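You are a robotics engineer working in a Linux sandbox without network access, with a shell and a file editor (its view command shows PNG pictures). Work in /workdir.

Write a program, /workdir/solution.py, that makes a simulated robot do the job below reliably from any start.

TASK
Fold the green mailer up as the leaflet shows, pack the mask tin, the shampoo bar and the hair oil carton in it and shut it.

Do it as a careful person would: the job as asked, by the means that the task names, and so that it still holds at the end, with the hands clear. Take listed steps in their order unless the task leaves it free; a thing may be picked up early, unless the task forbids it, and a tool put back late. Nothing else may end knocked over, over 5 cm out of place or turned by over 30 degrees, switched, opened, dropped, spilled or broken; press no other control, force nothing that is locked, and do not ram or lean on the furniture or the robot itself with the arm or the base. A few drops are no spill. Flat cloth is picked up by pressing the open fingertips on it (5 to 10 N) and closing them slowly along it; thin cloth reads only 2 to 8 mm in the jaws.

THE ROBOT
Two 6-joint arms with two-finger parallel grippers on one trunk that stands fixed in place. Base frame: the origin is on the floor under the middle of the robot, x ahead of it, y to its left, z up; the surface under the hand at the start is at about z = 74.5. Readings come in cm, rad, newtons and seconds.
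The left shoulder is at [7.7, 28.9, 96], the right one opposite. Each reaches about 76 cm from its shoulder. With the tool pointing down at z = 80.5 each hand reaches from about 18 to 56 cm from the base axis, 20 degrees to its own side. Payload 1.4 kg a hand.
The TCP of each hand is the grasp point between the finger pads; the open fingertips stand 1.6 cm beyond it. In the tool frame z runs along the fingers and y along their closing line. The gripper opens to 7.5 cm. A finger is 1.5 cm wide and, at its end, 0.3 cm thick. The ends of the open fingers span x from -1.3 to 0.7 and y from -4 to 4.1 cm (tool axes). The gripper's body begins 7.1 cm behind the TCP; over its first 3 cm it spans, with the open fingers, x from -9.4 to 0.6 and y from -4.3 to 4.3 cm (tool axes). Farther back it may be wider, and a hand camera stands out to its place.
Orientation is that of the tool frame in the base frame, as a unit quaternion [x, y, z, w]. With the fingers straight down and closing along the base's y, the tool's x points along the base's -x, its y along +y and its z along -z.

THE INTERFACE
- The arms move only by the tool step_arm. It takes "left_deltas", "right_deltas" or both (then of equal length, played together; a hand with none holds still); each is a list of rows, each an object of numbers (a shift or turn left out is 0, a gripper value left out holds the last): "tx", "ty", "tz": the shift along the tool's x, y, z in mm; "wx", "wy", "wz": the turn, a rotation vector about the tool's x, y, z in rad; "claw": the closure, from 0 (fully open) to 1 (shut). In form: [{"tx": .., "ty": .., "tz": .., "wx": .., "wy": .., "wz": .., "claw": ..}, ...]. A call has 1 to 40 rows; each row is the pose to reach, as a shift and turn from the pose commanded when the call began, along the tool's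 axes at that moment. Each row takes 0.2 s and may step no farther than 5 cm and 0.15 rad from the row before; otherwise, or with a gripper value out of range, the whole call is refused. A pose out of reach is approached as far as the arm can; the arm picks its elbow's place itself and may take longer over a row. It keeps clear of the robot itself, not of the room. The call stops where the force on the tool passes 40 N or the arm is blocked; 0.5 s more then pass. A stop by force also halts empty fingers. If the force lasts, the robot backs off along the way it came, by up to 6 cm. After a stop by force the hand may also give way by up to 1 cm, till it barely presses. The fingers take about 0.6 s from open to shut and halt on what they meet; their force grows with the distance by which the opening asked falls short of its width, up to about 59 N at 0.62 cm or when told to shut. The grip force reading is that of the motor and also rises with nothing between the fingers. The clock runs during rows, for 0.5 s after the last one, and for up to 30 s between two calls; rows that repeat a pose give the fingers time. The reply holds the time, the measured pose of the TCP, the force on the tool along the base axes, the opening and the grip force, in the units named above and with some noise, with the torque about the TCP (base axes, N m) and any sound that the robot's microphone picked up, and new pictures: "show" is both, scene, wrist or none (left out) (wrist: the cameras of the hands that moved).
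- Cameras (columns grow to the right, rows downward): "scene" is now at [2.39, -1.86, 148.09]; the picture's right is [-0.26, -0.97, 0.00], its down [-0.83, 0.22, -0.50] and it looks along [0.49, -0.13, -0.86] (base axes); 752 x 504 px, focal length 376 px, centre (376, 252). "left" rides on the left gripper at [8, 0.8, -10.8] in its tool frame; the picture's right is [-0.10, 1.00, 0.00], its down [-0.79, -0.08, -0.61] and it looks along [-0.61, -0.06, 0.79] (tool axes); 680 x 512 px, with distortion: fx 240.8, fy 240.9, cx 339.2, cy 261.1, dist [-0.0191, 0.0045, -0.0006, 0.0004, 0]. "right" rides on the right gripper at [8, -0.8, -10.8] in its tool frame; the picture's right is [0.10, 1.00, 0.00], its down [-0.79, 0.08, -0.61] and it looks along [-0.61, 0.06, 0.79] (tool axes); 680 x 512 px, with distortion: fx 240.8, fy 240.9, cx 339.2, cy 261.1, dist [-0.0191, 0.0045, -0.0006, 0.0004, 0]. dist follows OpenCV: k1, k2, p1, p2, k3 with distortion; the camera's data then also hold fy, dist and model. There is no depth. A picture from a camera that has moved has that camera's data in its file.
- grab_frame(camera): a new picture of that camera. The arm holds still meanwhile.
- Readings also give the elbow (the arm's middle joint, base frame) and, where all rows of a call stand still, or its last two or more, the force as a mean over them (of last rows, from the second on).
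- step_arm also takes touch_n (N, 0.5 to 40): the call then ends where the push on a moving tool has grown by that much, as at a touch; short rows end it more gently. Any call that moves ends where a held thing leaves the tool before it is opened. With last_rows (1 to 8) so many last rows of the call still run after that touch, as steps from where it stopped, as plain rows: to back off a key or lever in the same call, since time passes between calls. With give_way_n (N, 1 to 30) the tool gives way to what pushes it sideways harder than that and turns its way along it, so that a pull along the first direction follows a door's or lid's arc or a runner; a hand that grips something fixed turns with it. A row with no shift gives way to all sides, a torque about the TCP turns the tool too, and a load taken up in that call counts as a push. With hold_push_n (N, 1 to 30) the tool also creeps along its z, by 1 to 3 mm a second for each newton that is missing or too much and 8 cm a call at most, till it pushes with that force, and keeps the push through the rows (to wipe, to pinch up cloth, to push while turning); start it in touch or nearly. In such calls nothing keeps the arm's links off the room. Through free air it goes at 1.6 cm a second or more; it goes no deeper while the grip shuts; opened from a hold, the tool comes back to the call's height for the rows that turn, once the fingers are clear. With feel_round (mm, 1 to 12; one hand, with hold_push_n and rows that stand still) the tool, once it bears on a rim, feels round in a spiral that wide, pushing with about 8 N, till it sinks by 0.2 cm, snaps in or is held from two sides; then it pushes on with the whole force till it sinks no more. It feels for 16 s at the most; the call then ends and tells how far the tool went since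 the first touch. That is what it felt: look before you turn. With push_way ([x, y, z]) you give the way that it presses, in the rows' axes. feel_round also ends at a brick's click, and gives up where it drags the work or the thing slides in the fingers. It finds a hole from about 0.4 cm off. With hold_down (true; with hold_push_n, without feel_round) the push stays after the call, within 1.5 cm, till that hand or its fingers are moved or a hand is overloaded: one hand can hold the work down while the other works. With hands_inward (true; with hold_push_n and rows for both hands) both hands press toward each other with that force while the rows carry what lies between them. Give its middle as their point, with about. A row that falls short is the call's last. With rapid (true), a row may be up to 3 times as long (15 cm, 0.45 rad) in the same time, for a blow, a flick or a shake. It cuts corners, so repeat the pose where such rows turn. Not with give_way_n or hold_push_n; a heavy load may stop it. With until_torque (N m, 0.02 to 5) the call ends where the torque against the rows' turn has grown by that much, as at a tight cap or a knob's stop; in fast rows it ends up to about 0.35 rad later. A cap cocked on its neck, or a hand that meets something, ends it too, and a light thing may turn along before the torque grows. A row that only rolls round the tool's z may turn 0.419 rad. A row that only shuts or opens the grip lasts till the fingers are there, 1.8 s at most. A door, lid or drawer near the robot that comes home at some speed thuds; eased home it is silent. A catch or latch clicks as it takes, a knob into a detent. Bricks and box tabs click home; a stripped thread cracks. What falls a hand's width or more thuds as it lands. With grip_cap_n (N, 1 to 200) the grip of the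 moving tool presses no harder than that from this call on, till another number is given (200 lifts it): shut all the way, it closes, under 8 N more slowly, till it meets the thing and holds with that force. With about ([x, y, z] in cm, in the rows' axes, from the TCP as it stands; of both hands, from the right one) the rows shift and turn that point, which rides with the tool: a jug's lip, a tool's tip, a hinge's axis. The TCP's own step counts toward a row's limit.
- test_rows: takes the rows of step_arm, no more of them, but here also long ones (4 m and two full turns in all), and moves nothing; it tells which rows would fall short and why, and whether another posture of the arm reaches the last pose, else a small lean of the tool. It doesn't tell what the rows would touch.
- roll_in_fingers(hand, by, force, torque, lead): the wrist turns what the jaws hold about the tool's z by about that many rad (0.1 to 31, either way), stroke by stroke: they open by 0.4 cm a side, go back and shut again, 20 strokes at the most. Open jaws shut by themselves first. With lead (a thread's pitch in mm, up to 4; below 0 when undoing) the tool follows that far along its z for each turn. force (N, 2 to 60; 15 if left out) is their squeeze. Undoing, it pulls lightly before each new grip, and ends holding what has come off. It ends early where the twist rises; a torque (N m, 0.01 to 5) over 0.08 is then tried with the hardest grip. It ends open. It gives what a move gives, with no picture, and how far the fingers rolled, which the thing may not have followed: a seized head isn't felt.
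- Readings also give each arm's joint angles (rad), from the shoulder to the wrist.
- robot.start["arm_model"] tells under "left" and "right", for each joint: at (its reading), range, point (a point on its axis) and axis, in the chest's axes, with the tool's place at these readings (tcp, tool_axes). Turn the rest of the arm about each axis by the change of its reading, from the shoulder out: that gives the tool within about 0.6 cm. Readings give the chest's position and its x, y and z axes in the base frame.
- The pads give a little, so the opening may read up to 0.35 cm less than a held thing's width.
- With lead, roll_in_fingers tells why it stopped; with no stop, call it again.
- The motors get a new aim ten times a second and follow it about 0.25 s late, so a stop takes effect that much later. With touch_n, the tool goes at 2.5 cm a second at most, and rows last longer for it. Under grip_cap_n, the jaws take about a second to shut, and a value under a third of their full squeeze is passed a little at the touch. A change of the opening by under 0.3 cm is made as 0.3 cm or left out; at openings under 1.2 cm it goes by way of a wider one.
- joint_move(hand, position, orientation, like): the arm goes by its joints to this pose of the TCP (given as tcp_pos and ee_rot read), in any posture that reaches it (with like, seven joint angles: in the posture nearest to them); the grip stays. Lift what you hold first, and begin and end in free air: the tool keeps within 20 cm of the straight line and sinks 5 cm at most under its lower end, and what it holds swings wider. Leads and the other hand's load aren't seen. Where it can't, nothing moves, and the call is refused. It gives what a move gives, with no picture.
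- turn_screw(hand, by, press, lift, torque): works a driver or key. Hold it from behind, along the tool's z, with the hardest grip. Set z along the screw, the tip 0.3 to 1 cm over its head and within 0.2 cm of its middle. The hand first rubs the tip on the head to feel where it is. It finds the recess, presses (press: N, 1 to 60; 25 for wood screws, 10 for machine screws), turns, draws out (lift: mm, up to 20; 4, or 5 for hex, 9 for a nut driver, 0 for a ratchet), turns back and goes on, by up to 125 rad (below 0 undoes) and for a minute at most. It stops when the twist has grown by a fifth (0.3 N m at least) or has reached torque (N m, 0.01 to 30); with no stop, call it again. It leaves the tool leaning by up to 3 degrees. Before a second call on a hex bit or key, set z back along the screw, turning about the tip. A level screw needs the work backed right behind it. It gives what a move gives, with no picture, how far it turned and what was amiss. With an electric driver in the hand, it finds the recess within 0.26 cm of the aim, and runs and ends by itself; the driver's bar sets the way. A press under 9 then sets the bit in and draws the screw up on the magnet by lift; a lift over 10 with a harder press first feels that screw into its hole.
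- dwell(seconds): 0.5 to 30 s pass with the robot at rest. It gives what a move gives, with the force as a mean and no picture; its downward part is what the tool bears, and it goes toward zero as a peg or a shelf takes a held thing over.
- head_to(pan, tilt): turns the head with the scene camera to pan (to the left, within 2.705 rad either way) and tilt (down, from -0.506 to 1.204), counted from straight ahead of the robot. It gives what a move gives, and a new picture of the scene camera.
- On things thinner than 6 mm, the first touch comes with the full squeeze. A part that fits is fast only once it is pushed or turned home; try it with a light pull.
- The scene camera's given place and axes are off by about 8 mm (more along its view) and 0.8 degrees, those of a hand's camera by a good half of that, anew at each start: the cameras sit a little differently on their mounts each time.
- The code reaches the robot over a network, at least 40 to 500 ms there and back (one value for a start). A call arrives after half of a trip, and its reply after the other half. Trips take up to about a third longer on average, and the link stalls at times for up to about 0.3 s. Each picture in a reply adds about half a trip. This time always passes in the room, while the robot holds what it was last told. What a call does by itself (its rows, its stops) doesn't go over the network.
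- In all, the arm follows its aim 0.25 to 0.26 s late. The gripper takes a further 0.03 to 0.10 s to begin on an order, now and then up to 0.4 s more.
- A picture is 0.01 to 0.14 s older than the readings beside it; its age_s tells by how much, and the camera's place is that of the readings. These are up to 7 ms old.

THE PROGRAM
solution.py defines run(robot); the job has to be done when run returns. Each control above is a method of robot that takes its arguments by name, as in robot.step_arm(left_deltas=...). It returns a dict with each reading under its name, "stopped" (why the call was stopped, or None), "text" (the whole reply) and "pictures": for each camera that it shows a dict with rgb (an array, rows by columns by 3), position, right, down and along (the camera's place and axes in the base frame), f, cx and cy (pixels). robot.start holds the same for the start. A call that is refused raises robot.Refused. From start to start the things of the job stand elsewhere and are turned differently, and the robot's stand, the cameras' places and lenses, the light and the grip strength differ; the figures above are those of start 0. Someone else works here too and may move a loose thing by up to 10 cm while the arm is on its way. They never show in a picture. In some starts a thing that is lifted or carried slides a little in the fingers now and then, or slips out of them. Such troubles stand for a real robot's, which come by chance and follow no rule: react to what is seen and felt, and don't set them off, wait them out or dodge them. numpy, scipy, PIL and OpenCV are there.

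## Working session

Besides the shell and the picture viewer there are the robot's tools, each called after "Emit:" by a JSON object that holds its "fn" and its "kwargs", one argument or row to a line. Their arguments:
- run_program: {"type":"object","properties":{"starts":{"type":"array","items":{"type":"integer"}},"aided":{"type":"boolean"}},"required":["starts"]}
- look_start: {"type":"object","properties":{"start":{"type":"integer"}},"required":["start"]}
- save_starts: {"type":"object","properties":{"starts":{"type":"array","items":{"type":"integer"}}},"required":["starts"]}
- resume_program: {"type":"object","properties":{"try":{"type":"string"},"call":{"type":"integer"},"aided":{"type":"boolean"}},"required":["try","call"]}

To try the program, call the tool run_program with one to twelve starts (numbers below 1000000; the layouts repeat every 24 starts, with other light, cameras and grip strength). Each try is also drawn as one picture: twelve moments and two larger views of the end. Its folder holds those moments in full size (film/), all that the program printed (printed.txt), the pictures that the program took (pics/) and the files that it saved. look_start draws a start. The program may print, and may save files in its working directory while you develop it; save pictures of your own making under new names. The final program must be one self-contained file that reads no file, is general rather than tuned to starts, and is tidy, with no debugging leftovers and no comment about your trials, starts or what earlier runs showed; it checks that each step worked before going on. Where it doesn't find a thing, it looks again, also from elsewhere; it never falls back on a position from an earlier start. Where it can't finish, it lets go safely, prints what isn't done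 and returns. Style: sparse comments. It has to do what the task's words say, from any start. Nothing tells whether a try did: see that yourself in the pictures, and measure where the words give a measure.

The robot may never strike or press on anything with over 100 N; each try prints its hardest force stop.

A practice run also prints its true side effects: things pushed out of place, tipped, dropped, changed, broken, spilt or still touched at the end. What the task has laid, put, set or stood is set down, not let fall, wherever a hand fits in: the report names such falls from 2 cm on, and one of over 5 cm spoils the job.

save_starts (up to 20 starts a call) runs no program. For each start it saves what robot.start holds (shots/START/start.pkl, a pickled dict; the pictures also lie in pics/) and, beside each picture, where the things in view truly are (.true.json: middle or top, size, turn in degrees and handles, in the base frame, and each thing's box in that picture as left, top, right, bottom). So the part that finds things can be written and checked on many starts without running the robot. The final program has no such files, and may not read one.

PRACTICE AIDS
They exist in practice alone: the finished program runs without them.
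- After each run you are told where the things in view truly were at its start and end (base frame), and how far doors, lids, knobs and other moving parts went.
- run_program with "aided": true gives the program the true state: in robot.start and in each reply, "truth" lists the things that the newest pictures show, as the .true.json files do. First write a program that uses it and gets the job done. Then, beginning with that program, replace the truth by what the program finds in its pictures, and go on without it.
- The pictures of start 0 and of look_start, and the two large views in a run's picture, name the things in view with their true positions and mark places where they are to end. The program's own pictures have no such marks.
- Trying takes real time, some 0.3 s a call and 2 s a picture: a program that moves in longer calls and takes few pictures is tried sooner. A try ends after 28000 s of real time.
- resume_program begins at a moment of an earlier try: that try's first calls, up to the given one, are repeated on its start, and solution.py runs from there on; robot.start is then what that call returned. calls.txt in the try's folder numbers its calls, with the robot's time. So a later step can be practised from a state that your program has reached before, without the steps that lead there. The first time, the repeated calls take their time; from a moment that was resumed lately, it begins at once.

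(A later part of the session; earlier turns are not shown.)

```bash
cd /workdir; cat dev/g_items.py dev/h_lid.py
```

```text
# ---------------------------------------------------------------- the three things

PACKING_LEAN = -32


class Thing:
    """A thing to pack. Its frame: origin in the middle of its underside, x the way that the fingers close on it."""

    def __init__(self, name, size, colour, slot, is_round=False):
        self.name, self.size, self.colour, self.round, self.T = name, np.array(size), colour, is_round, None
        self.slot = pose((slot, 0.4, HALF_BOARD), rot(EZ, 180))

    def turns(self):
        return [pose((0, 0, 0), rot(EZ, a)) for a in range(0, 360, 30 if self.round else 180)]

    def outline(self):
        w, d, _ = self.size / 2
        if self.round:
            return np.array([(w * cosd(a), w * sind(a), 0) for a in range(0, 360, 20)])
        return np.array([(w, -d, 0), (w, d, 0), (-w, d, 0), (-w, -d, 0)])

    def cloud(self, T=None):
        rim = along_outline(self.outline(), 0.9)[0]
        return apply(self.T if T is None else T, np.r_[rim + 0.8 * EZ, rim + self.size[2] * EZ, rim / 2 + self.size[2] * EZ])

    def grip(self, lean):
        R = rot(EX, lean) @ np.column_stack([EY, EX, -EZ])
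        return pose((self.size[2] - 0.75) * EZ - (TIP - 0.55) * R[:, 2], R)


def new_things():
    return [Thing('mask tin', (5.5, 5.5, 2.4), 'white', -3.0, True), Thing('shampoo bar', (4.0, 5.6, 2.0), 'pink', 3.75),
            Thing('hair oil carton', (2.4, 7.2, 2.2), 'yellow', 0.5)]


def hulls(mask):
    filled = np.zeros(mask.shape, np.uint8)
    joined = cv2.morphologyEx(mask.astype(np.uint8), cv2.MORPH_CLOSE, np.ones((11, 11)))
    for contour in cv2.findContours(joined, cv2.RETR_EXTERNAL, cv2.CHAIN_APPROX_SIMPLE)[0]:
        if len(contour) > 3 and max(cv2.boundingRect(contour)[2:]) < 200:
            cv2.fillConvexPoly(filled, cv2.convexHull(contour), 1)
    return filled > 0


def colour_votes(view, colour):
    """For each pixel: 1 for a thing's own colour, a half for its label, 0 for what is dark and -1 for the rest."""
    red, blue, light = np.moveaxis(view.tones, -1, 0)
    white = (red + blue + 0.2 * np.minimum(light, 0) < -0.17) & (red > -0.32) & (red < -0.03) & (light > -0.7)
    white = cv2.morphologyEx(white.astype(np.uint8), cv2.MORPH_OPEN, np.ones((3, 3))) > 0
    own = {'pink': (red > 0.05) & (red - blue > 0.3) & (blue < -0.1) & (light > -1.7),
           'yellow': (blue > 0.3) & (red > -0.14) & (light > -1.7)}
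    own['white'] = white & ~hulls(own['pink']) & ~hulls(own['yellow'] & (light > -0.5))
    votes = -((light > -0.7) | (red < -0.4)).astype(np.float32)
    label = cv2.morphologyEx((own[colour] | white).astype(np.uint8), cv2.MORPH_CLOSE, np.ones((7, 7))) > 0
    votes[hulls(own[colour]) | label] = 0.5
    votes[own[colour]] = 1
    return votes


def locate(thing, views, centre, reach, z=TABLE):
    """Where a thing stands on a level within reach of a centre, from its silhouette in the views; or None."""
    votes, top = [colour_votes(view, thing.colour) for view in views], z + thing.size[2] * (1 if thing.round else 0.5)
    grid = level(*(np.arange(c - r - 5, c + r + 5, 0.4) for c, r in zip(centre, np.broadcast_to(reach, 2))), top)
    peaks = np.zeros(grid.shape[:2], np.float32)
    for view, vote in zip(views, votes):
        own = view.sample((vote == 1).astype(np.float32), grid)
        peaks = np.maximum(peaks, cv2.GaussianBlur(own, (0, 0), 3.5) - 2 * cv2.blur(own, (35, 35)))
    best = (0, None)
    for _ in range(4):
        _, height, _, (j, i) = cv2.minMaxLoc(peaks)
        cv2.circle(peaks, (j, i), 12, 0, -1)
        if height > 0.08:
            best = max(best, fit_thing(thing, views, votes, grid[i, j], z), key=lambda found: found[0])
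    return best[1] if best[0] > 0.8 else None


def fit_thing(thing, views, votes, spot, z, yaws=range(-90, 90, 12)):
    """The pose near a spot whose silhouette gathers the most votes, and how well the best view bears it out."""
    cell, half = 0.1, 60
    grid = level(*(c + cell * np.arange(-half - 30, half + 31) for c in spot[:2]), spot[2])
    maps = [view.sample(vote, grid) for view, vote in zip(views, votes)]

    def shape(view, yaw):
        rim = apply(pose((*spot[:2], z), rot(EZ, yaw)), thing.outline())
        corners, eye = np.r_[rim + thing.size[2] * EZ, rim[:0] if thing.round or z > TABLE else rim], view.T[:3, 3]
        flat = eye + (corners - eye) * (spot[2] - eye[2]) / (corners[:, 2:] - eye[2])
        hull = cv2.convexHull(np.int32(((flat - spot)[:, 1::-1] / cell + half) * 16))
        return cv2.fillConvexPoly(np.zeros((2 * half + 1,) * 2, np.float32), hull, 1, shift=4)

    def match(yaw):
        total = sum((view.f[0] / np.linalg.norm(view.T[:3, 3] - spot)) ** 2 * cv2.matchTemplate(m, shape(view, yaw), cv2.TM_CCORR)
                    for view, m in zip(views, maps))
        _, score, _, (j, i) = cv2.minMaxLoc(total)
        return score, yaw, i, j
    _, yaw, i, j = match(0) if thing.round else max(map(match, max(map(match, yaws))[1] + np.arange(-12, 12, 2)))
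    sure = []
    for view, m in zip(views, maps):
        inside, patch = shape(view, yaw), m[i:i + 2 * half + 1, j:j + 2 * half + 1]
        core = patch[cv2.erode(inside, np.ones((6, 6))) > 0]
        ring = patch[cv2.dilate(inside, np.ones((27, 27))) > cv2.dilate(inside, np.ones((11, 11)))]
        sure.append(min(np.mean(core > 0.2), (1.25 if thing.round else 2.5) * np.mean(core > 0.75)) - 2 * np.mean(ring > 0.75))
    return max(sure), pose((*grid[i + half, j + half, :2], z), rot(EZ, yaw))


def grip_room(rig, hand, T, width, points, rise):
    """The smallest margin, in reach or in distance, of a hand that comes down from above."""
    other = rig.arm[OTHER[hand]].parts()
    margin = min(10 * rig.arm[hand].room(Aim(shifted(T, height * EZ))) - 0.6 for height in (0, rise))
    for height in (0, rise / 2, rise):
        if margin > 0:
            E = shifted(T, height * EZ)
            parts = capsules(hand, E, width)
            margin = min(margin, rig.wall_gap(parts) - 1.5, arm_gap(parts, other) - 4,
                         point_gaps(E, width, parts, points).min() + 0.3)
    return margin


def ways_to_take(rig, thing, points, leans, skews):
    """Each free way of taking a thing: its cost, the hand, its lean, the thing's pose as held, and the opening."""
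    ways = []
    for hand, lean, skew in product(HANDS, leans, skews[:1] if thing.round else skews):
        options = []
        for turn, spare in product(thing.turns(), (1.9, 1.3)):
            start = thing.T @ turn @ pose((0, 0, 0), rot(EZ, skew))
            width = thing.size[0] + spare + abs(skew) / 25
            room = grip_room(rig, hand, start @ thing.grip(lean), width, points, 5)
            if room > 0:
                ease = min(rig.arm[hand].room(Aim(start @ thing.grip(lean))), 0.5)
                options.append((abs(lean) / 8 + abs(skew) / 3 - 8 * min(room, 1) - 10 * ease - spare, hand, lean, start, width))
        ways += sorted(options, key=lambda way: way[0])[:1]
    return sorted(ways, key=lambda way: way[0])


def free_spots(rig, thing, areas):
    """Places outside the given areas where a thing can wait, lengthwise to a shoulder, each with a cost."""
    table, spots = rig.table, []
    grid = level(np.arange(table.front + 5, 68, 1.5), np.arange(table.right + 9, min(table.left - 9, 55), 1.5)).reshape(-1, 3)
    for spot in grid[distance_from(areas, grid) > np.hypot(*thing.size[:2]) / 2 + 2]:
        distance, way = from_shoulder('left' if spot[1] > 0 else 'right', spot)
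        crowd = min(np.linalg.norm(other.T[:3, 3] - spot) for other in rig.things if other is not thing)
        if 27 < distance < 60 and crowd > 10 and np.linalg.norm(table.leaflet - spot, axis=1).min() > 10:
            cost = np.linalg.norm(spot - thing.T[:3, 3]) / 3 + abs(distance - 45) / 3 + max(0, 13 - crowd)
            spots.append((cost, pose(spot, np.column_stack([np.cross(way, EZ), way, EZ]))))
    return sorted(spots, key=lambda spot: spot[0])[:80]


def confirm_thing(rig, hand, thing):
    """Looks at a thing from just above it and returns the small shift that brings the last sighting onto it."""
    before = thing.T
    seen = locate(thing, [rig.look(hand)], before[:2, 3], 12, before[2, 3])
    if seen is None:
        raise Moved(f'the {thing.name} is not where it was')
    if thing.round:
        thing.T = pose(seen[:3, 3], before[:3, :3])
    else:
        thing.T = min((seen @ turn for turn in thing.turns()), key=lambda T: gap(T, before)[1])
    if gap(thing.T, before)[0] > 1.2 or gap(thing.T, before)[1] > 15:
        raise Moved(f'the {thing.name} has been moved')
    return thing.T @ inv(before)


def carry(rig, box, thing, way, goal, rise):
    """Takes the thing up and sets it down at a goal, which it comes down to from a height."""
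    _, hand, lean, start, width = way
    G, arm = thing.grip(lean), rig.arm[hand]
    rig.travel(hand, Aim(shifted(start @ G, 5 * EZ), width), box)
    start = confirm_thing(rig, hand, thing) @ start
    rig.go(hand, Aim(shifted(start @ G, 1.8 * EZ)))
    rig.settle(hand)
    rig.go(hand, Aim(start @ G), step=1)
    rig.go(hand, Aim(start @ G, 0), grip=18)

    def check_hold():
        if abs(arm.width() - thing.size[0]) > 0.5:
            raise Trouble(f'the {thing.name} is not held as it should be')
    check_hold()
    rig.load, arm.aim = apply(inv(G), thing.cloud(np.eye(4))) - 0.8 * G[2, :3], arm.aim.but(width=0)
    rig.go(hand, Aim(shifted(start @ G, (8 if in_mailer(box, thing) else 2.8) * EZ)), step=1.5)
    rig.travel(hand, Aim(shifted(goal @ G, rise * EZ)), box, but=thing)
    check_hold()
    rig.settle(hand)
    rig.go(hand, Aim(shifted(goal @ G, 0.6 * EZ)), step=1.2)
    rig.settle(hand)
    rig.go(hand, Aim(goal @ G, push=(0, 0, -2)), step=0.4)
    check_hold()
    rig.load, thing.T = None, goal
    rig.go(hand, Aim(goal @ G, thing.size[0] + (0.5 if in_mailer(box, thing) else 1.2)), step=4)
    rig.go(hand, Aim(shifted(goal @ G, max(rise, 5) * EZ)), step=1, grip=200)
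    if not in_mailer(box, thing):
        rig.go(hand, arm.aim.but(width=7.5))
        confirm_thing(rig, hand, thing)


def in_mailer(box, thing):
    x, y, _ = apply(inv(box.M), thing.T[:3, 3])
    return abs(x) < 9 and abs(y) < 5.5 and box.angle['front'] > 60


def seen_inside(thing, view):
    """Whether the head's camera shows the thing lying on the mailer's floor near where it was put."""
    z = TABLE + 2 * HALF_BOARD
    spot = np.r_[thing.T[:2, 3], z + thing.size[2]]
    sure, T = fit_thing(thing, [view], [colour_votes(view, thing.colour)], spot, z, [heading(thing.T)])
    thing.T = T if sure > 0.6 else thing.T
    return sure > 0.6


def draw_nearer(rig, box, thing):
    """Hooks a fingertip over the far side of a thing that is too far off for a grip, and draws it toward the shoulder."""
    hand = 'left' if thing.T[1, 3] > 0 else 'right'
    way, roll, hooks = from_shoulder(hand, thing.T[:3, 3])[1], 100 * SIDE[hand], []
    sides = [(s * thing.T[:3, k], thing.size[k]) for s in (1, -1) for k in (0, 1)]
    for out, depth in [(way, thing.size[0])] if thing.round else sides:
        tip = thing.T[:3, 3] + (depth / 2 + 1) * out + (way - out * (way @ out)) + (thing.size[2] - 0.2) * EZ
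        hooks += [(out @ way, tip, out)] * int(from_shoulder(hand, tip)[0] < 76)
    if not hooks:
        raise Trouble(f'the {thing.name} is out of reach')
    _, tip, out = max(hooks, key=lambda hook: hook[0])
    others, track = cKDTree(rig.obstacles(box, thing)[:, :2]), [tip]
    while len(track) < 11 and others.query((thing.cloud() - len(track) * out)[:, :2])[0].min() > 0.3:
        track.append(track[-1] - out)
    rig.travel(hand, fingertip(hand, tip + 3 * EZ, roll=roll), box)
    rig.settle(hand)
    drag(rig, {hand: track}, 2, roll)
    thing.T = shifted(thing.T, track[-1] - tip)
    rig.go(hand, rig.arm[hand].aim.but(width=7.5))
    confirm_thing(rig, hand, thing)


def set_aside(rig, box, thing, areas):
    """Moves a thing out of the areas, to where it is easy to take for packing."""
    points = rig.obstacles(box, thing)
    ways = ways_to_take(rig, thing, points, (0, -15, 15, -30, 30, -44), (0, 22, -22))
    if not ways:
        return draw_nearer(rig, box, thing)
    for (_, spot), way in sorted(product(free_spots(rig, thing, areas), ways), key=lambda pair: pair[0][0] + pair[1][0]):
        for turn in thing.turns()[::3 if thing.round else 1]:
            if grip_room(rig, way[1], spot @ turn @ thing.grip(way[2]), thing.size[0] + 1.2, points, 5) > 0.3:
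                return carry(rig, box, thing, way, spot @ turn, 2.8)
    raise Trouble(f'there is no room to set the {thing.name} aside')


def pack(rig, box, thing):
    """Sets a thing in its place in the mailer, or first where a hand can take it the right way round."""
    ways = ways_to_take(rig, thing, rig.obstacles(box, thing), (PACKING_LEAN,), (0, 12, -12))
    if not ways:
        return set_aside(rig, box, thing, [apply(box.M, rectangle(-18, 18, -14, 16))])
    if thing is rig.things[-1]:
        spread_things(rig, box, thing)
    carry(rig, box, thing, ways[0], box.M @ thing.slot, 8)


def spread_things(rig, box, carton):
    """Opens the fingers between the tin and the bar, which slides them apart to leave room for the carton."""
    hand, T = 'left', box.M @ shifted(carton.slot @ carton.grip(PACKING_LEAN), -0.5 * EZ)
    rig.travel(hand, Aim(shifted(T, 7 * EZ), 0), box)
    confirm(rig, hand, box)
    rig.go(hand, Aim(shifted(T, 2.2 * EZ)), step=1.5)
    rig.settle(hand)
    rig.go(hand, Aim(T), step=1)
    rig.go(hand, Aim(T, 3.5), step=0.3)
    rig.go(hand, Aim(T, 2), Aim(shifted(T, 7 * EZ)), step=1.2)


# ---------------------------------------------------------------- the lid

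LID_UP = 15


def wing_finger(box, s, a, force=0.0, off=0.0):
    """The leading finger on a wing, while the other one passes behind the lid, which gives way to the push."""
    z = -(EY * cosd(66) + s * EX * sind(66))
    R = box.frames()['lid'][:3, :3] @ tool(np.zeros(3), z, -s * np.cross(EZ, z))[:3, :3]
    radius, width = np.interp(a, [90, 150], [4.2, 3.4]), np.interp(a, [95, 110, 140, 160], [6.2, 5.4, 2.6, 1.2])
    give = np.interp(a, [0, 20, 50, 100], [0, 13, 13, 0]) * (force > 0)
    stage = box.folded({('wing', s): a, 'lid': box.angle['lid'] + give})
    return touching(stage, ('wing', s), ((8.7 + radius) * s, 17.6), R, force, off, width, np.sign(R[:, 1] @ box.normal('lid')))


def fold_wing(rig, box, s, top=160):
    hand, name = end_hand(s), ('wing', s)
    box = observe(rig, hold_front_wall(rig, box, -s, 88))
    start = box.angle[name]
    rig.travel(hand, wing_finger(box, s, start, off=1.5), box)
    rig.go(hand, *[wing_finger(box, s, a, np.interp(a, [0, 20, 100, 140], [1, 3, 3, 0]))
                   for a in np.linspace(start, top, 16)], step=1)
    rig.wait(6)
    rig.go(hand, *[wing_finger(box, s, a) for a in np.linspace(top, 75, 6)], wing_finger(box, s, 75, off=1.5), step=1.2)
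    return release_front_wall(rig, box.folded({name: 92}), -s, 88)


def on_tuck(box, width=0.0, back=0.0, slant=50):
    z = -(EY * cosd(slant) + EX * sind(slant))
    return Aim(box.M @ box.frames()['tuck'] @ tool(np.array([3.5, 26.3, 0]) - back * z, z, np.cross(EZ, z)), width)


def fold_tuck(rig, box, top=104):
    """Pinches the tuck flap and rolls it forward about its crease, the lid leaning back to make room."""
    def grip(a, width=0.0, back=0.0):
        lid = box.angle['lid'] - np.interp(a, [30, 100], [6, 24]) * min(a / 30, 1)
        return on_tuck(box.folded({'tuck': a, 'lid': lid}), width, back)
    box = observe(rig, hold_front_wall(rig, box, -1, 88))
    start = box.angle['tuck']
    rig.travel('right', grip(start, 3.5, 6.5), box)
    rig.go('right', grip(start, 3.5), grip(start), step=1.2)
    rig.go('right', *map(grip, np.linspace(start, top, 12)), step=1.2)
    rig.wait(6)
    rig.go('right', *map(grip, np.linspace(top, 68, 5)), on_tuck(box.folded({'tuck': 68, 'lid': -6})), step=1.2)
    rig.go('right', *[on_tuck(box.folded({'tuck': 64, 'lid': -4}), 3.5, back) for back in (0, 7)], step=1.2)
    return release_front_wall(rig, box.folded({'tuck': 58}), -1, 88)


def astride_lid(box, lid, tuck, lean, push, spare=0.0, width=None):
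    """The front fingertip on the tuck flap and the rear one on the lid or `spare` off it; with a width, only the rear one."""
    stage = box.folded({'lid': lid, 'tuck': tuck})
    R = rot(EX, lean) @ rot(EY, 32) @ np.column_stack([EX, -EY, -EZ])
    corner, normal = np.array([0.5, 0, TIP]), stage.normal('lid')
    front, rear = stage.point('tuck', 0.5, 26.9, -HALF_BOARD), stage.point('lid', 0.5, 19.3, -HALF_BOARD)
    if width is None:
        width = np.clip((front - rear) @ normal / (R[:, 1] @ normal) + spare, 0, 7.5)
        tip, point = front, corner + width / 2 * EY
    else:
        tip, point = rear, corner - width / 2 * EY
    return Aim(box.M @ pose(tip - R @ point, R), width, (0, 0, -push), corner)


def lower_lid(rig, box):
    """Takes lid and tuck flap between the fingers and lowers them until the flap is behind the front wall.
    A lid that already hangs forward makes the mailer slide back, so the other hand then stands behind it."""
    lid, tuck = box.angle['lid'], box.angle['tuck']

    def stage(lid, tuck, push, spare=0.0):
        return astride_lid(box, lid, tuck, np.interp(lid, [0, 8, 12, 35, 55, 67], [10, 6, 8, 18, 30, 36]), push, spare)

    def back_stop(back=0):
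        return along_fingers(box, (3, 9.4, -HALF_BOARD), slanted(-1, -5, 48, 0), back=back)
    first = stage(lid, tuck, 0, 1.5)
    rig.travel('right', raised(first, 2), box)
    confirm(rig, 'right', box)
    if lid > LID_UP:
        rig.travel('left', raised(back_stop(), 5), box)
        bear_down(rig, 'left', box, back_stop(), (0, 0, -16))
    rig.go('right', first, step=1)
    creep = np.interp(lid, [20, 55], [3, 0])
    rig.follow('right', stage(lid + creep, max(tuck, 80), 2.5, 0.8), stage(lid + 2 * creep, 100, 4.5, 0.2),
               stage(max(lid + 2 * creep, 12), 122, 5),
               *[stage(a, 122, 3.5) for a in (35, 55) if a > lid + 8], stage(67, 120, 3), step=1.2)
    rig.follow('right', astride_lid(box, 70, 0, 10, 3, width=4.4), astride_lid(box, 73, 0, -5, 3, width=6.2), step=2.5)
    if lid > LID_UP:
        rig.go('left', back_stop(), back_stop(16))
    seen = sighting(rig)
    now = seen.fit(box.folded({'lid': 75, 'tuck': 100}))
    if seen.share(now) > 0.6 and now.angle['tuck'] < 88:
        raise Trouble('the tuck flap is not behind the front wall')


def close_lid(rig, box):
    """Gets the tuck flap into the mailer, unless it is in already, and presses the lid home."""
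    if box.angle['lid'] < 64:
        lower_lid(rig, box)
    else:
        rig.travel('right', raised(astride_lid(box, box.angle['lid'], 0, -5, 0, width=6.2), 2), box)
        confirm(rig, 'right', box)
    for force in (5, 12):
        rig.go('right', astride_lid(box, 90, 0, -5, force, width=6.2), step=0.6)
    rig.wait(6)
    lift_off(rig, 'right', 10)
    return box.folded({'lid': 90, 'tuck': 90})
```

```bash
cd /workdir; cat dev/c_arms.py dev/e_arrange.py; cat tmp/r90.py; cat dev/off.py
```

```text
# ---------------------------------------------------------------- moving

def tool(tip, z, x, finger=0.0):
    """The tool pose with fingers along z and camera toward x that puts a fingertip (at y = finger) on a point."""
    z = unit(z)
    x = unit(x - z * np.dot(x, z))
    R = np.column_stack([x, np.cross(z, x), z])
    return pose(tip - R @ [0, finger, TIP], R)


def lever(hand, q, point):
    """Joint torques (N m) for each newton of a force at a point given in tool axes."""
    T, p, axes = chain(hand, q)
    return np.cross(axes, apply(T, point) - p) / 100


class Aim:
    """A true tool pose, with the opening and the force that the tool is to exert at a point of its own."""

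    def __init__(self, T, width=None, push=(0, 0, 0), point=(0, 0, TIP)):
        self.T, self.width, self.push, self.point = T, width, np.array(push, float), np.array(point, float)

    def toward(self, other, s):
        width = self.width if other.width is None else self.width + s * (other.width - self.width)
        point = other.point if other.push.any() else self.point
        return Aim(blend(self.T, other.T, s), width, self.push + s * (other.push - self.push), point)

    def but(self, **changes):
        return Aim(**{**vars(self), **changes})


def aside(hand):
    return Aim(pose([30, 34 * SIDE[hand], 95], DOWN), 7.5)


def overhead(hand):
    return Aim(tool(np.array([49, 35 * SIDE[hand], 96]), EX * sind(20) - EZ * cosd(20), -EX), 7.5)


def lookout(hand):
    """A place out of the head camera's way from which the hand's camera sees the mailer past its fingers."""
    s = SIDE[hand]
    way = np.array([cosd(62), -s * sind(62), 0])
    return Aim(tool(np.array([33, 24 * s, 100]), way * sind(40) - EZ * cosd(40), -way))


class Arm:
    """One arm: what was asked of it, and the soft joints between an order and the true pose."""

    def __init__(self, hand, reply):
        self.hand, self.cal, self.reply = hand, Calibration(hand), reply
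        self.sent = read_pose(reply, hand)
        self.slack, self.trim = np.zeros(6), np.zeros(6)
        self.aim = Aim(self.at(), 7.5)

    def read(self):
        return joints(self.hand, read_pose(self.reply, self.hand))[0]

    def strain(self):
        return STIFFNESS * (self.read() - joints(self.hand, self.sent)[0] + self.slack + self.trim)

    def true_joints(self):
        q = self.read()
        return q + self.cal.slip(weight_torques(self.hand, q) + self.strain(), self.slack)

    def at(self):
        return self.cal.stand() @ chain(self.hand, self.true_joints())[0]

    def start_afresh(self):
        """Takes the pose that is read for the one that is commanded, as it is after a stop."""
        self.sent = read_pose(self.reply, self.hand)
        self.aim = Aim(self.at(), self.aim.width)

    def solve(self, T):
        return joints(self.hand, inv(self.cal.stand()) @ T)

    def width(self):
        return self.reply[self.hand + '_width']

    def parts(self):
        return capsules(self.hand, self.aim.T, self.aim.width)

    def exerts(self):
        weigh = 1 / (STIFFNESS * FRICTION)
        levers = lever(self.hand, self.read(), self.aim.point)
        return np.linalg.lstsq(levers * weigh[:, None], -self.strain() * weigh, rcond=None)[0]

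    def motors(self, aim):
        q, room = self.solve(aim.T)
        load = -lever(self.hand, q, aim.point) @ aim.push
        return q - self.cal.slip(weight_torques(self.hand, q) + load, self.slack) - load / STIFFNESS, room

    def room(self, aim):
        q, room = self.motors(aim)
        return min(room, joints(self.hand, chain(self.hand, q)[0])[1])

    def within_reach(self, aim):
        """The aim itself or, at the edge of the reach, one that is turned a little about its point."""
        spot, turn = apply(aim.T, aim.point), np.zeros(3)

        def turned(turn):
            return aim.but(T=pose(spot) @ small(np.r_[0, 0, 0, turn]) @ pose(-spot) @ aim.T)
        while (room := self.room(turned(turn))) < 0.01:
            slope = np.array([self.room(turned(turn + e)) - room for e in np.eye(3)])
            turn += slope * min((0.016 - room) / (slope @ slope + 1e-12), 2 / (np.linalg.norm(slope) + 1e-9))
            if not 0.1 < np.linalg.norm(turn) < 14:
                raise Trouble(f'a place is out of the {self.hand} arm\'s reach')
        return turned(turn)

    def legs(self, aims, step):
        """How many rows it takes to each of the aims from the one before."""
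        counts, last = [], self.aim
        for aim in aims:
            d, a = gap(*(chain(self.hand, self.motors(x)[0])[0] for x in (last, aim)))
            squeeze = 0 if aim.width is None else abs(aim.width - last.width)
            counts.append(int(np.ceil(max(d / step, a / min(6.5, 4 * step), squeeze / (2 * step), 1))))
            last = last.toward(aim, 1)
        return counts

    def way(self, aims, step, counts=None):
        rows = [self.aim]
        for aim, n in zip(aims, self.legs(aims, step) if counts is None else counts):
            rows += [rows[-1].toward(aim, (k + 1) / n) for k in range(n)]
        return rows[1:]

    def rows(self, aims):
        """The rows of one call that lead through the aims."""
        start, before, out = inv(self.sent), self.solve(self.aim.T)[0], []
        for self.aim in aims:
            q = self.solve(self.aim.T)[0]
            self.slack = np.clip(self.slack + 2 * (q - before), -FRICTION, FRICTION)
            self.trim = self.trim * np.exp(-np.abs(q - before).max() / 0.3)
            self.sent, before = chain(self.hand, self.motors(self.aim)[0] + self.slack + self.trim)[0], q
            D = start @ self.sent
            values = np.r_[D[:3, 3] * 10, rotvec(D[:3, :3]), np.clip(1 - self.aim.width / 7.5, 0, 1)]
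            out.append(dict(zip(('tx', 'ty', 'tz', 'wx', 'wy', 'wz', 'claw'), values.tolist())))
        return out


class Rig:
    """The robot, moved and read in true base coordinates."""

    def __init__(self, robot):
        self.robot, self.arm = robot, {h: Arm(h, robot.start) for h in HANDS}
        self.scene_seat, self.gains, self.clicks = np.eye(4), {}, 0
        self.table, self.things, self.load = None, [], None
        self.note(robot.start)

    def note(self, reply):
        self.reply = self.arm['left'].reply = self.arm['right'].reply = reply
        self.clicks += str(reply.get('heard')).count('click')

    def look(self, camera):
        picture = self.robot.grab_frame(camera=camera)['pictures'][camera]
        if camera not in self.gains:
            self.gains[camera] = View(picture).balance()
        view = View(picture, self.gains[camera])
        if camera == 'scene':
            view.T = view.given @ self.scene_seat
        else:
            arm = self.arm[camera]
            view.read, view.slack = read_pose(self.reply, camera), arm.slack
            view.T = arm.at() @ inv(view.read) @ view.given @ arm.cal.seat()
        return view

    def clear(self, hand, aims, floor=-np.inf):
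        """Whether a way is within reach and keeps off the other arm, the robot's top plate and a floor level."""
        arm, rest = self.arm[hand], self.arm[OTHER[hand]].parts()
        for row in arm.way(aims, 4):
            parts = capsules(hand, row.T, row.width)
            if arm.room(row) < 0.02 or arm_gap(parts, rest) < 1.5 or slab_gap(parts) < 2 or lowest(parts) < floor:
                return False
        return True

    def wall_gap(self, parts):
        return min(slab_gap(parts) - 0.5, self.table.room(np.array(parts[:2]), parts[2]) - 1 if self.table else np.inf)

    def obstacles(self, box, but=None):
        clouds = [thing.cloud() for thing in self.things if thing is not but and thing.T is not None]
        return np.vstack([box.cloud(), self.table.leaflet] + clouds)

    def route(self, hand, goal, points):
        """Aims that lead to a goal around the given points, the other arm, the table and the walls; or None."""
        arm, rest = self.arm[hand], self.arm[OTHER[hand]].parts()
        width = max(arm.aim.width, arm.width())
        stand, rng, nearest = arm.cal.stand(), np.random.default_rng(0), cKDTree(points)

        def gaps(q):
            T = stand @ chain(hand, q)[0]
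            parts, load = capsules(hand, T, width), apply(T, [[0, 0, TIP]] if self.load is None else self.load)
            floor = min(load[:, 2].min(), lowest(parts) + 0.3) - TABLE
            things = min(point_gaps(T, width, parts, points).min(), nearest.query(load)[0].min())
            return T, np.array([things, floor, self.wall_gap(parts), arm_gap(parts, rest), 40 * arm.solve(T)[1] - 2])
        ends = [arm.solve(T)[0] for T in (arm.aim.T, goal.T)]
        funnels = [gaps(q) for q in ends]

        def free(p, q):
            for s in rng.permutation(np.linspace(0, 1, int(np.abs((q - p) * [50, 50, 40, 28, 22, 10]).max() / 1.5) + 3)[1:]):
                T, now = gaps(p + s * (q - p))
                if (now < np.min([np.minimum(at - 0.15 + 0.25 * gap(T, E)[0], 2) for E, at in funnels], axis=0)).any():
                    return False
            return True

        def ends_tree(q):
            T = stand @ chain(hand, q)[0]
            exits = [arm.solve(shifted(T, d))[0] for d in (-7 * T[:3, 2], 7 * EZ, 14 * EZ)]
            return [[q]] + [[q, p] for p in exits if free(q, p)]
        path = ends if free(*ends) else None
        trees = [] if path else [ends_tree(q) for q in ends]
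        for k in range(0 if path else 700):
            middle = ends[0] + rng.random() * (ends[1] - ends[0]) + rng.normal(size=6) * min(0.5, 0.15 + k / 400)
            if k > 60 and k % 3:
                tree = min(trees, key=len)
                middle = tree[rng.integers(len(tree) // 2, len(tree))][-1] + rng.normal(size=6) * rng.uniform(0.02, 0.15)
            links = [min(tree, key=lambda way: np.abs(way[-1] - middle).sum()) for tree in trees]
            reached = [free(way[-1], middle) for way in links]
            if all(reached):
                path = links[0] + [middle] + links[1][::-1]
                break
            for tree, way, joined in zip(trees, links, reached):
                tree += [way + [middle]] * joined
        if not path:
            return None
        for _ in range(40 if len(path) > 2 else 0):
            (i, u), (j, v) = (divmod(s, 1) for s in np.sort(rng.uniform(0, len(path) - 1, 2)))
            p, q = (path[int(n)] + w * (path[int(n) + 1] - path[int(n)]) for n, w in ((i, u), (j, v)))
            if i < j and free(p, q):
                path = path[:int(i) + 1] + [p, q] + path[int(j) + 1:]
        line = np.vstack([np.linspace(p, q, 12)[1:] for p, q in zip(path, path[1:])])
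        aims, last = [], arm.aim.T
        for T, ahead in zip(*(stand @ chain(hand, part)[0] for part in (line[:-1], line[1:]))):
            if np.max(np.array(gap(last, ahead)) / [3.5, 6]) > 1:
                aims.append(Aim(T))
                last = T
        return aims + [goal.but(width=None)]

    def travel(self, hand, goal, box, but=None):
        aim, goal = self.arm[hand].aim, self.arm[hand].within_reach(goal)
        if goal.width is not None and goal.width < aim.width:
            self.go(hand, aim.but(width=goal.width), step=4, grip=200)
        points = self.obstacles(box, but)
        way = self.route(hand, goal, points) or self.route(hand, goal, points[gripper_gaps(aim.T, aim.width, points) > 2.5])
        if not way:
            raise Trouble(f'there is no free way for the {hand} hand')
        self.go(hand, *way, goal, step=4)

    def park(self, box, *hands, station=lookout):
        for hand in hands or sorted(HANDS, key=lambda h: -self.arm[h].aim.T[2, 3]):
            if not near(self.arm[hand].aim.T, station(hand).T, 0.5, 2):
                self.travel(hand, station(hand), box)
            if np.linalg.norm(self.arm[hand].exerts()) > 8:
                self.arm[hand].start_afresh()

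    def send(self, ways, grip):
        before = {hand: dict(vars(self.arm[hand])) for hand in ways}
        rows = {hand + '_deltas': self.arm[hand].rows(way) for hand, way in ways.items()}
        try:
            self.note(self.robot.step_arm(**rows, **({'grip_cap_n': grip} if grip else {})))
        except self.robot.Refused as refusal:
            for hand, state in before.items():
                vars(self.arm[hand]).update(state)
            raise Trouble(str(refusal)) from None

    def move(self, step=2.5, grip=None, **aims):
        """Takes one arm through its aims, or both in step."""
        counts = np.max([self.arm[h].legs(way, step) for h, way in aims.items()], axis=0)
        ways = {h: list(map(self.arm[h].within_reach, self.arm[h].way(way, step, counts))) for h, way in aims.items()}
        ways = {h: self.arm[h].way(way, 4) for h, way in ways.items()}
        while ways:
            count, start = min(40, max(map(len, ways.values()))), {h: self.arm[h].aim for h in HANDS}
            self.send({h: (way + way[-1:] * count)[:count] for h, way in ways.items()}, grip)
            why = self.reply['stopped'] or 'out of reach' * ('out of reach' in self.reply['text'])
            if not why:
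                ways = {h: way[count:] for h, way in ways.items() if way[count:]}
                continue
            for arm in self.arm.values():
                arm.start_afresh()
            if 'left the tool' not in why or self.load is not None:
                raise Stopped(why)
            done = int(re.search(r'row (\d+)', why)[1]) - 1
            left = {h: ways[h][min(done, len(ways[h]) - 1):] if h in ways else [start[h]] for h in HANDS}
            ways = {h: self.arm[h].way(way[:1], step) + way[1:] for h, way in left.items()}

    def go(self, hand, *aims, step=2.5, grip=None):
        self.move(step, grip, **{hand: list(aims)})

    def follow(self, hand, *aims, step=0.7, limit=5):
        """Goes through the aims in short calls, each of which pushes harder by what the last one fell short."""
        arm, extra = self.arm[hand], np.zeros(3)
        for aim in arm.way(aims, step):
            self.go(hand, aim.but(push=aim.push + extra))
            J = lever(hand, arm.read(), aim.point)
            short = (apply(aim.T, aim.point) - apply(arm.at(), aim.point)) / 100
            extra = np.clip(extra + 0.5 * np.linalg.solve(J.T @ (J / STIFFNESS[:, None]), short), -limit, limit)

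    def set_load_down(self):
        """Lowers a thing that is still in the fingers until it bears on something."""
        load, self.load = self.load, None
        for arm in self.arm.values():
            for _ in range(0 if load is None or arm.aim.width > 0 else 40):
                if arm.width() < 1 or apply(arm.at(), load)[:, 2].min() < TABLE + 0.2 or arm.exerts()[2] < -4:
                    break
                self.go(arm.hand, Aim(shifted(arm.aim.T, -0.7 * EZ)))

    def wait(self, seconds):
        self.note(self.robot.dwell(seconds=seconds))

    def settle(self, *hands, within=0.08):
        """Works off what the joints' friction has left of the way, in free air."""
        for _ in range(3):
            off = [h for h in hands
                   if np.linalg.norm(apply(self.arm[h].at(), [0, 0, TIP]) - apply(self.arm[h].aim.T, [0, 0, TIP])) > within]
            if not off:
                return
            for h in off:
                arm = self.arm[h]
                miss = np.clip(arm.solve(arm.aim.T)[0] - arm.true_joints(), -0.02, 0.02)
                arm.trim += 0.8 * miss
                arm.slack = np.clip(arm.slack + 2 * miss, -FRICTION, FRICTION)
            self.move(**{h: [self.arm[h].aim] for h in off})


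def sighting(rig, cameras=('scene',) + HANDS):
    return Sighting([rig.look(camera) for camera in cameras], {hand: (arm.at(), arm.width()) for hand, arm in rig.arm.items()})


def observe(rig, box):
    """The mailer as all cameras show it, given how it is expected to be."""
    seen = sighting(rig)
    box = seen.fit(box)
    if seen.share(box) < 0.6:
        raise Moved('the mailer is not as it should be')
    return box


def confirm(rig, hand, box):
    """Makes sure, before a hand touches it, that the mailer is still where it was seen."""
    seen = sighting(rig, [hand])
    now = seen.refine(box)
    if (seen.share(now) < 0.6 or not near(now.M, box.M, 0.6, 2.5)) and not near(observe(rig, box).M, box.M, 0.7, 3):
        raise Moved('the mailer has been moved')


# ---------------------------------------------------------------- laying the blank straight

PIVOT = pose((0, 4.5, 0))
DRAG_SPOTS = [[(x, y, HALF_BOARD) for x, y in pair] for pair in (
    [(19.5, 0), (-19.5, 0)], [(13, 0), (-13, 0)], [(0, 25.5), (0, -8.8)],
    [(6, 20), (-6.5, -8.8)], [(6, 20), (6.5, -8.8)], [(6, 20), (-19.5, 0)])]


def work_places(table):
    """Where the mailer is worked on: first with its lid to the left, then with its front wall to the robot."""
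    x, y = min(max(42, table.front + 9), table.back - 27.5), max(0, table.right + 52)
    return lying(x, y - 7, 0), lying(x, y, -90)


def turning(M, goal, table, share):
    """The flat blank's pose part of the way to a goal, kept off the leaflet and the wall."""
    T = blend(M @ PIVOT, goal @ PIVOT, share) @ inv(PIVOT)
    rim = apply(T, SILHOUETTE)
    return shifted(T, [min(0, table.back - 2.5 - rim[:, 0].max()), max(0, table.right + 2.5 - rim[:, 1].min()), 0])


def rectangle(x0, x1, y0, y1):
    return np.array([(x0, y0, 0), (x1, y0, 0), (x1, y1, 0), (x0, y1, 0)])


def swept_areas(M, table):
    """Outlines of where the mailer and the hands will pass close over the table."""
    across, facing = work_places(table)
    shares = np.linspace(0, 1, 25)
    return ([apply(T, SILHOUETTE) for T in [M] + [turning(M, across, table, s) for s in shares]]
            + [apply(blend(across, facing, s), rectangle(-24, 24, -8, 9)) for s in shares[::2]]
            + [apply(across, rectangle(-5, 13, -18, 38)), apply(facing, rectangle(-37, 37, -9, 11))])


def distance_from(areas, points):
    outlines = [area[:, :2].astype(np.float32) for area in areas]
    return np.array([min(-cv2.pointPolygonTest(outline, p[:2], True) for outline in outlines)
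                     for p in np.asarray(points).tolist()])


def from_shoulder(hand, point):
    """The level distance and the way from a shoulder to a point."""
    d = np.array([point[0] - 6, point[1] - 30 * SIDE[hand], 0])
    return np.linalg.norm(d), unit(d)


def fingertip(hand, tip, push=(0, 0, 0), roll=0):
    """Shut fingers on a point, leaning back toward the shoulder as far as the reach asks for."""
    distance, way = from_shoulder(hand, tip)
    lean = np.interp(distance, [40, 60, 72], [0, 34, 60])
    z = way * sind(lean) - EZ * cosd(lean)
    return Aim(tool(tip, z, rot(z, roll) @ -way), 0, push)


def drag(rig, tracks, force, roll=0):
    """Presses the fingertips on what lies under the starts of their tracks and draws it along them."""
    def each(aims):
        return {hand: [fingertip(hand, *aim, roll=roll) for aim in aims(track)] for hand, track in tracks.items()}
    down = -force * EZ
    rig.move(2, **each(lambda track: [(track[0] + 0.8 * EZ,)]))
    rig.move(0.7, **each(lambda track: [(track[0],), (track[0], down)]
                         + [(b, down + 0.38 * force * unit(b - a + 1e-6)) for a, b in zip(track, track[1:])]
                         + [(track[-1], down)]))
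    rig.move(1.5, **each(lambda track: [(track[-1],), (track[-1] + 5 * EZ,)]))


def slide_blank(rig, box, goal):
    """Turns and slides the flat blank toward a goal by two far-apart spots, as far as one stroke of both hands goes."""
    turn = gap(box.M, goal)[1]
    stages = [box.M] + [turning(box.M, goal, rig.table, s) for s in np.linspace(0, min(1.2, 72 / max(turn, 1)), 9)[1:]]
    best = (1, 0)
    for pair, sign, order in product(DRAG_SPOTS, (1, -1), (1, -1)):
        spots = dict(zip(HANDS, (np.array(pair) * [sign, 1, 1])[::order]))
        margins = []
        for T in stages:
            tips = {hand: apply(T, spot) for hand, spot in spots.items()}
            aims = {hand: fingertip(hand, tip) for hand, tip in tips.items()}
            parts = [capsules(hand, aim.T, 0) for hand, aim in aims.items()]
            margin = min(arm_gap(*parts) - 4, *(rig.wall_gap(p) - 2 for p in parts),
                         *(tip[0] - rig.table.front - 3 for tip in tips.values()),
                         *(30 * rig.arm[hand].room(raised(aim, h)) - 3 for hand, aim in aims.items() for h in (0, 5)))
            if margin < 0:
                break
            margins.append(margin)
        merit = min(margins + [3]) + np.linalg.norm(np.subtract(*pair)) / 5
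        best = max(best, (len(margins), merit, spots), key=lambda option: option[:2])
    if best[0] < 2:
        raise Trouble('the hands cannot reach the blank')
    stages = stages[:best[0]]
    tracks = {hand: [apply(T, spot) for T in stages] for hand, spot in best[2].items()}
    for hand in HANDS:
        rig.travel(hand, fingertip(hand, tracks[hand][0] + 5 * EZ), box)
    confirm(rig, 'right', box)
    drag(rig, tracks, 6)
    return Mailer(blend(box.M, stages[-1], 0.8), box.angle)
exec(open('/workdir/dev/off.py').read())
A.things=new_things()
for h in HANDS: put(h, lookout(h))
t=A.things[1]; t.T=pose((26.8+0.8,30.7,TABLE),rot(EZ,-121))
for w in ways_to_take(A,t,np.array([[100,0,0.]]),(PACKING_LEAN,),(0,12,-12)):
    T=w[3]@t.grip(w[2]); print(round(w[0],1),w[1],w[2],round(heading(w[3])),w[4], T[:3,2].round(2),T[:3,0].round(2))
    for h in (5,1.8,0):
        q,room=joints(w[1],shifted(T,h*EZ)); P=capsules(w[1],shifted(T,h*EZ),w[4]); print('   ',q.round(2),round(room,2),'slab',round(slab_gap(P),1), chain(w[1],q)[1][2:5].round(0).tolist())
# offline stand-in: a rig with nominal arms, no robot
import os, time
exec(open('/workdir/dev/lib.py').read())
os.chdir('/workdir/tmp'); exec(open('/workdir/dev/x_dev.py').read()); log = print
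class Fake:
    start = pickle.load(open('/workdir/shots/6/start.pkl', 'rb'))
A = Rig(Fake)
def put(hand, aim): A.arm[hand].aim = aim
for h in HANDS: put(h, Aim(pose([30, 34 * SIDE[h], 95], DOWN), 7.5))
```

```bash
cd /workdir; cat dev/a_base.py; sed -i 's/put(h, lookout(h))/put(h, lookout(h).but(width=7.5))/' tmp/r90.py; python3 tmp/r90.py; ls runs | tail -5; ls runs/094_start90 | head -20
```

```text
"""Folds the green mailer, packs the mask tin, the shampoo bar and the hair oil carton, and shuts the lid.

The arms and cameras are first calibrated on the flat blank. From then on a jointed model of the mailer is
fitted to the pictures after every step, and a step is repeated until the model shows that it has worked.
"""
import re
from contextlib import suppress
from functools import cached_property
from itertools import product

import numpy as np
import cv2
from scipy.ndimage import gaussian_filter1d, map_coordinates
from scipy.spatial import cKDTree
from scipy.spatial.transform import Rotation as Rot

# Lengths are in cm and angles in degrees, except for joint angles (rad).
HANDS = ('left', 'right')
SIDE = {'left': 1, 'right': -1}
OTHER = {'left': 'right', 'right': 'left'}
EX, EY, EZ = np.eye(3)
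DOWN = np.diag([-1.0, 1.0, -1.0])
TABLE = 74.5
TIP = 1.65


class Trouble(Exception):
    """A step cannot go on."""


class Stopped(Trouble):
    """A move has ended before its last row."""


class Moved(Trouble):
    """What a hand was about to touch is no longer where it was seen."""


def unit(v):
    return np.asarray(v, float) / np.linalg.norm(v)


def sind(deg):
    return np.sin(np.radians(deg))


def cosd(deg):
    return np.cos(np.radians(deg))


def rot(axis, deg):
    return cv2.Rodrigues(unit(axis) * np.radians(deg))[0]


def rotvec(R):
    return Rot.from_matrix(R).as_rotvec()


def pose(p, R=None):
    T = np.eye(4)
    T[:3, 3] = p
    if R is not None:
        T[:3, :3] = R
    return T


def small(x):
    return pose(x[:3], cv2.Rodrigues(np.radians(np.asarray(x[3:6], float)))[0])


def inv(T):
    return pose(-T[:3, :3].T @ T[:3, 3], T[:3, :3].T)


def apply(T, pts):
    return np.asarray(pts, float) @ T[:3, :3].T + T[:3, 3]


def gap(A, B):
    return np.linalg.norm(A[:3, 3] - B[:3, 3]), np.degrees(np.linalg.norm(rotvec(A[:3, :3].T @ B[:3, :3])))


def near(A, B, distance, angle):
    return gap(A, B)[0] < distance and gap(A, B)[1] < angle


def blend(A, B, s):
    w = rotvec(A[:3, :3].T @ B[:3, :3])
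    return pose(A[:3, 3] + s * (B[:3, 3] - A[:3, 3]), A[:3, :3] @ cv2.Rodrigues(s * w)[0])


def shifted(T, d):
    return pose(T[:3, 3] + d, T[:3, :3])


def heading(T):
    return np.degrees(np.arctan2(T[1, 0], T[0, 0]))


# ---------------------------------------------------------------- kinematics

LIMITS = np.array([[-2.58, 3.01], [-1.53, 2.05], [0.035, 3.05], [-1.535, 1.535], [0.035, 3.1], [-2.059, 2.059]])
STIFFNESS = np.array([80, 80, 80, 10, 10, 10.0])
FRICTION = np.radians([0.16, 0.37, 0.24, 0.29, 0.32, 0.21])
UPPER, FORE, FORE_BEND = 26.4, np.hypot(24.5, 6.0), np.arctan2(6.0, 24.5)


def joints(hand, T):
    """Joint angles for a tool pose, and the room to the nearest limit (rad; below 0 it is out of reach)."""
    s = SIDE[hand]
    w = apply(T, [-4.4, 0, -16.63]) - [6, 30 * s, 96]
    a = np.arctan2(w[1], w[0])
    R = rot(EZ, -np.degrees(a)) @ T[:3, :3]
    z = R[:, 2]
    yaw, pitch = np.arcsin(np.clip(z[1], -1, 1)), np.arctan2(-z[2], z[0])
    r, h = np.hypot(w[0], w[1]) - 2 - 7.4 * np.cos(pitch), w[2] + 7.4 * np.sin(pitch)
    d = np.hypot(r, h)
    bend = np.arccos(np.clip((d * d - UPPER ** 2 - FORE ** 2) / (2 * UPPER * FORE), -1, 1))
    q2 = np.arctan2(r, h) - np.arctan2(FORE * np.sin(bend), UPPER + FORE * np.cos(bend))
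    q3 = bend + FORE_BEND
    y = (rot(EY, np.degrees(pitch)) @ rot(EZ, np.degrees(yaw))).T @ R[:, 1]
    q = np.array([-s * a, q2, q3, pitch - q2 - q3 + np.pi / 2, np.pi / 2 + s * yaw, -s * np.arctan2(y[2], y[1])])
    return q, min((q - LIMITS[:, 0]).min(), (LIMITS[:, 1] - q).min(), (UPPER + FORE - 0.5 - d) / 10)


def chain(hand, q):
    """The tool's pose for joint angles (or a stack of them), with a point on each joint and its axis."""
    s = SIDE[hand]
    spots = np.array([[6, 0, 96], [8, 0, 96], [8, 0, 122.4], [32.5, 0, 128.4], [39.9, 0, 128.4], [39.9, 0, 128.4]])
    spots += [0, 30 * s, 0]
    T, points, axes = np.tile(np.eye(4), q.shape[:-1] + (1, 1)), [], []
    for p, a, angle in zip(spots, (-s * EZ, EY, EY, EY, s * EZ, -s * EX), (q - np.array([0, 0, 1, 0, 1, 0]) * np.pi / 2).T):
        points.append(T[..., :3, :3] @ p + T[..., :3, 3])
        axes.append(T[..., :3, :3] @ a)
        K = np.array([[0, -a[2], a[1], 0], [a[2], 0, -a[0], 0], [-a[1], a[0], 0, 0], [0, 0, 0, 0]])
        K[:3, 3] = -K[:3, :3] @ p
        T = T @ (np.eye(4) + np.multiply.outer(np.sin(angle), K) + np.multiply.outer(1 - np.cos(angle), K @ K))
    return T @ pose([56.53, 30 * s, 124], np.column_stack([-EZ, EY, EX])), np.array(points), np.array(axes)


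def weight_torques(hand, q):
    T, p, axes = chain(hand, q)
    centres = np.array([p[0], (p[1] + p[2]) / 2, (p[2] + p[3]) / 2, (p[3] + p[4]) / 2, p[4], apply(T, [-3.5, 0, -10])])
    kg = np.array([0, 1.4, 1.0, 0.45, 0.4, 0.7])
    return np.array([np.cross(kg[i:] @ (centres[i:] - p[i]), -0.0981 * EZ) @ axes[i] for i in range(6)])


def capsules(hand, T, width):
    _, p, axes = chain(hand, joints(hand, T)[0])
    up, w, camera = axes[4] * SIDE[hand], width / 2, [8, 0.8 * SIDE[hand], -10.8]
    in_tool = [([-4.4, 0, -10], [-4.4, 0, -17], 3.3), (camera, camera, 2.2), (camera, [-2, 0, -12.3], 0.8),
               ([-8, -3, -8], [-8, 3, -8], 1.6), ([-0.8, -3, -8], [-0.8, 3, -8], 1.6)]
    for s in (1, -1):
        in_tool += [([-8, 3 * s, -8], [-0.8, 3 * s, -8], 1.6), ([-8, s * (w + 1.4), -5.8], [-0.8, s * (w + 1.4), -5], 1.5),
                    ([0, s * w, 1.2], [-0.5, s * (w + 1.2), -4], 0.7), ([-0.3, s * w, 1], [-5, s * (w + 1.2), -4], 0.7)]
    parts = [(*apply(T, [a, b]), r) for a, b, r in in_tool]
    parts += [(p[4], p[4] + 7 * up, 3.8), (p[3] - 1.5 * axes[3], p[3] + 1.5 * axes[3], 4), (p[2], p[3], 4)]
    return [np.array(column) for column in zip(*parts)]


def arm_gap(one, two):
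    """The least distance between two sets of capsules."""
    a, u, b, v = one[0][:, None], (one[1] - one[0])[:, None], two[0][None], (two[1] - two[0])[None]
    uu, vv, uv = (u * u).sum(-1) + 1e-9, (v * v).sum(-1) + 1e-9, (u * v).sum(-1)
    ur, vr = (u * (a - b)).sum(-1), (v * (a - b)).sum(-1)
    s = np.clip((uv * vr - ur * vv) / (uu * vv - uv * uv + 1e-9), 0, 1)
    t = np.clip((uv * s + vr) / vv, 0, 1)
    s = np.clip((uv * t - ur) / uu, 0, 1)
    return (np.linalg.norm(a - b + u * s[..., None] - v * t[..., None], axis=-1) - one[2][:, None] - two[2][None]).min()


def gripper_gaps(T, width, points):
    """The distance of each point from a gripper's wedge-shaped fingers and its body."""
    x, y, z = apply(inv(T), points).T
    side = np.abs(y) - width / 2
    ramp = z - np.interp(x, [-9.4, -8, -6, -4, -2, -0.55], [-5.1, -4.8, -3.7, -2, 0, TIP])
    flare = side - np.interp(z, [-4, -2, 0, TIP], [2.7, 1.5, 0.6, 0.2])
    fingers = np.max([z - TIP, -7.1 - z, x - 0.55, -9.4 - x, 0.7 * ramp, -side, 0.9 * flare], axis=0)
    return np.minimum(fingers, np.max([z + 7.1, -10.1 - z, x - 0.6, -9.4 - x, np.abs(y) - 4.3], axis=0))


def point_gaps(T, width, parts, points):
    a, b, r = (column[[0, 1, 2, -3, -2, -1]] for column in parts)
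    u, d = b - a, points[:, None] - a
    s = np.clip((d * u).sum(-1) / ((u * u).sum(-1) + 1e-9), 0, 1)
    return np.minimum(gripper_gaps(T, width, points), (np.linalg.norm(d - s[..., None] * u, axis=-1) - r).min(1))


def slab_gap(parts):
    """The least distance of the capsules from the robot's own top plate."""
    P = np.linspace(parts[0], parts[1], 5)
    return (np.hypot(np.maximum(P[..., 0] - 14.5, 0), np.maximum(P[..., 2] - 89.3, 0)) - parts[2]).min()


def lowest(parts):
    return (np.minimum(parts[0][:, 2], parts[1][:, 2]) - parts[2]).min()


def read_pose(reply, hand):
    return pose(reply[hand + '_tcp_pos'], Rot.from_quat(reply[hand + '_ee_rot']).as_matrix())


class Calibration:
    """What lies between readings and truth: joint offsets, sag under load, and the seats of camera and shoulder."""
    PRIOR = np.r_[np.zeros(6), 0, 0.03, 0.06, 0.4, 0.4, 0.1, np.zeros(12)]
    SPREAD = np.r_[1, 1, 1, 3, 3, 3, 0.01, 0.04, 0.05, 0.15, 0.15, 0.05, [0.35] * 3, [0.3] * 3, 0.15, 0.15, 0.15, 0.7, 0.7, 0.01]

    def __init__(self, hand):
        self.hand, self.x, self.frame = hand, self.PRIOR.copy(), np.eye(4)

    def slip(self, torques, slack):
        play = 0.1 * np.tanh(torques / 0.05 - 1.5 * slack / FRICTION)
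        return np.radians(self.x[:6] + self.x[6:12] * torques + play)

    def seat(self):
        return small(self.x[12:18])

    def stand(self):
        shoulder = pose([6, 30 * SIDE[self.hand], 96])
        return self.frame @ shoulder @ small(self.x[18:]) @ inv(shoulder)
094_start91
094_start92
094_start93
094_start94
094_start95
calls.txt
film
film.png
pics
printed.txt
solution.py
```

```bash
cd /workdir; cat runs/094_start90/printed.txt | tail -20; grep -n "out of reach" runs/094_start90/calls.txt | head -5 | cut -c1-600; tail -30 runs/094_start90/calls.txt | cut -c1-250; ls runs/094_start90/pics | tail -20
```

```text
Trying to bring the mailer to its place: stopped in row 4 (right hand): the force on the tool passed its limit at 40 N (the readings are from after the stop); the commanded pose is now the measured one.
Trying to lift the front wall: the front wall has not risen.
Trying to pack the shampoo bar: out of reach.
Trying to pack the shampoo bar: out of reach.
Trying to pack the shampoo bar: out of reach.
Trying to pack the shampoo bar: out of reach.
Trying to pack the shampoo bar: out of reach.
Trying to pack the shampoo bar: out of reach.
Stopped: it was not possible to pack the shampoo bar. Not done: pack the things, shut the mailer.
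524 1156.6 s step_arm
525 1158.8 s step_arm
526 1158.9 s grab_frame
527 1159.2 s grab_frame
528 1159.4 s grab_frame
529 1163.4 s step_arm
530 1163.5 s grab_frame
531 1163.8 s grab_frame
532 1164.1 s grab_frame
533 1165.3 s grab_frame
534 1165.6 s grab_frame
535 1165.8 s grab_frame
536 1166.1 s grab_frame
537 1167.9 s step_arm
538 1171.5 s step_arm
539 1171.6 s grab_frame
540 1172.8 s step_arm
541 1174.2 s step_arm
542 1176.3 s step_arm
543 1176.5 s grab_frame
544 1176.8 s grab_frame
545 1177.0 s grab_frame
546 1180.6 s step_arm
547 1180.8 s grab_frame
548 1181.0 s grab_frame
549 1181.3 s grab_frame
550 1182.4 s grab_frame
551 1182.7 s grab_frame
552 1183.0 s grab_frame
553 1183.2 s grab_frame
585_scene.json
585_scene.png
586_left.json
586_left.png
587_right.json
587_right.png
589_scene.json
589_scene.png
590_left.json
590_left.png
591_right.json
591_right.png
592_scene.json
592_scene.png
593_scene.json
593_scene.png
594_left.json
594_left.png
595_right.json
595_right.png
```

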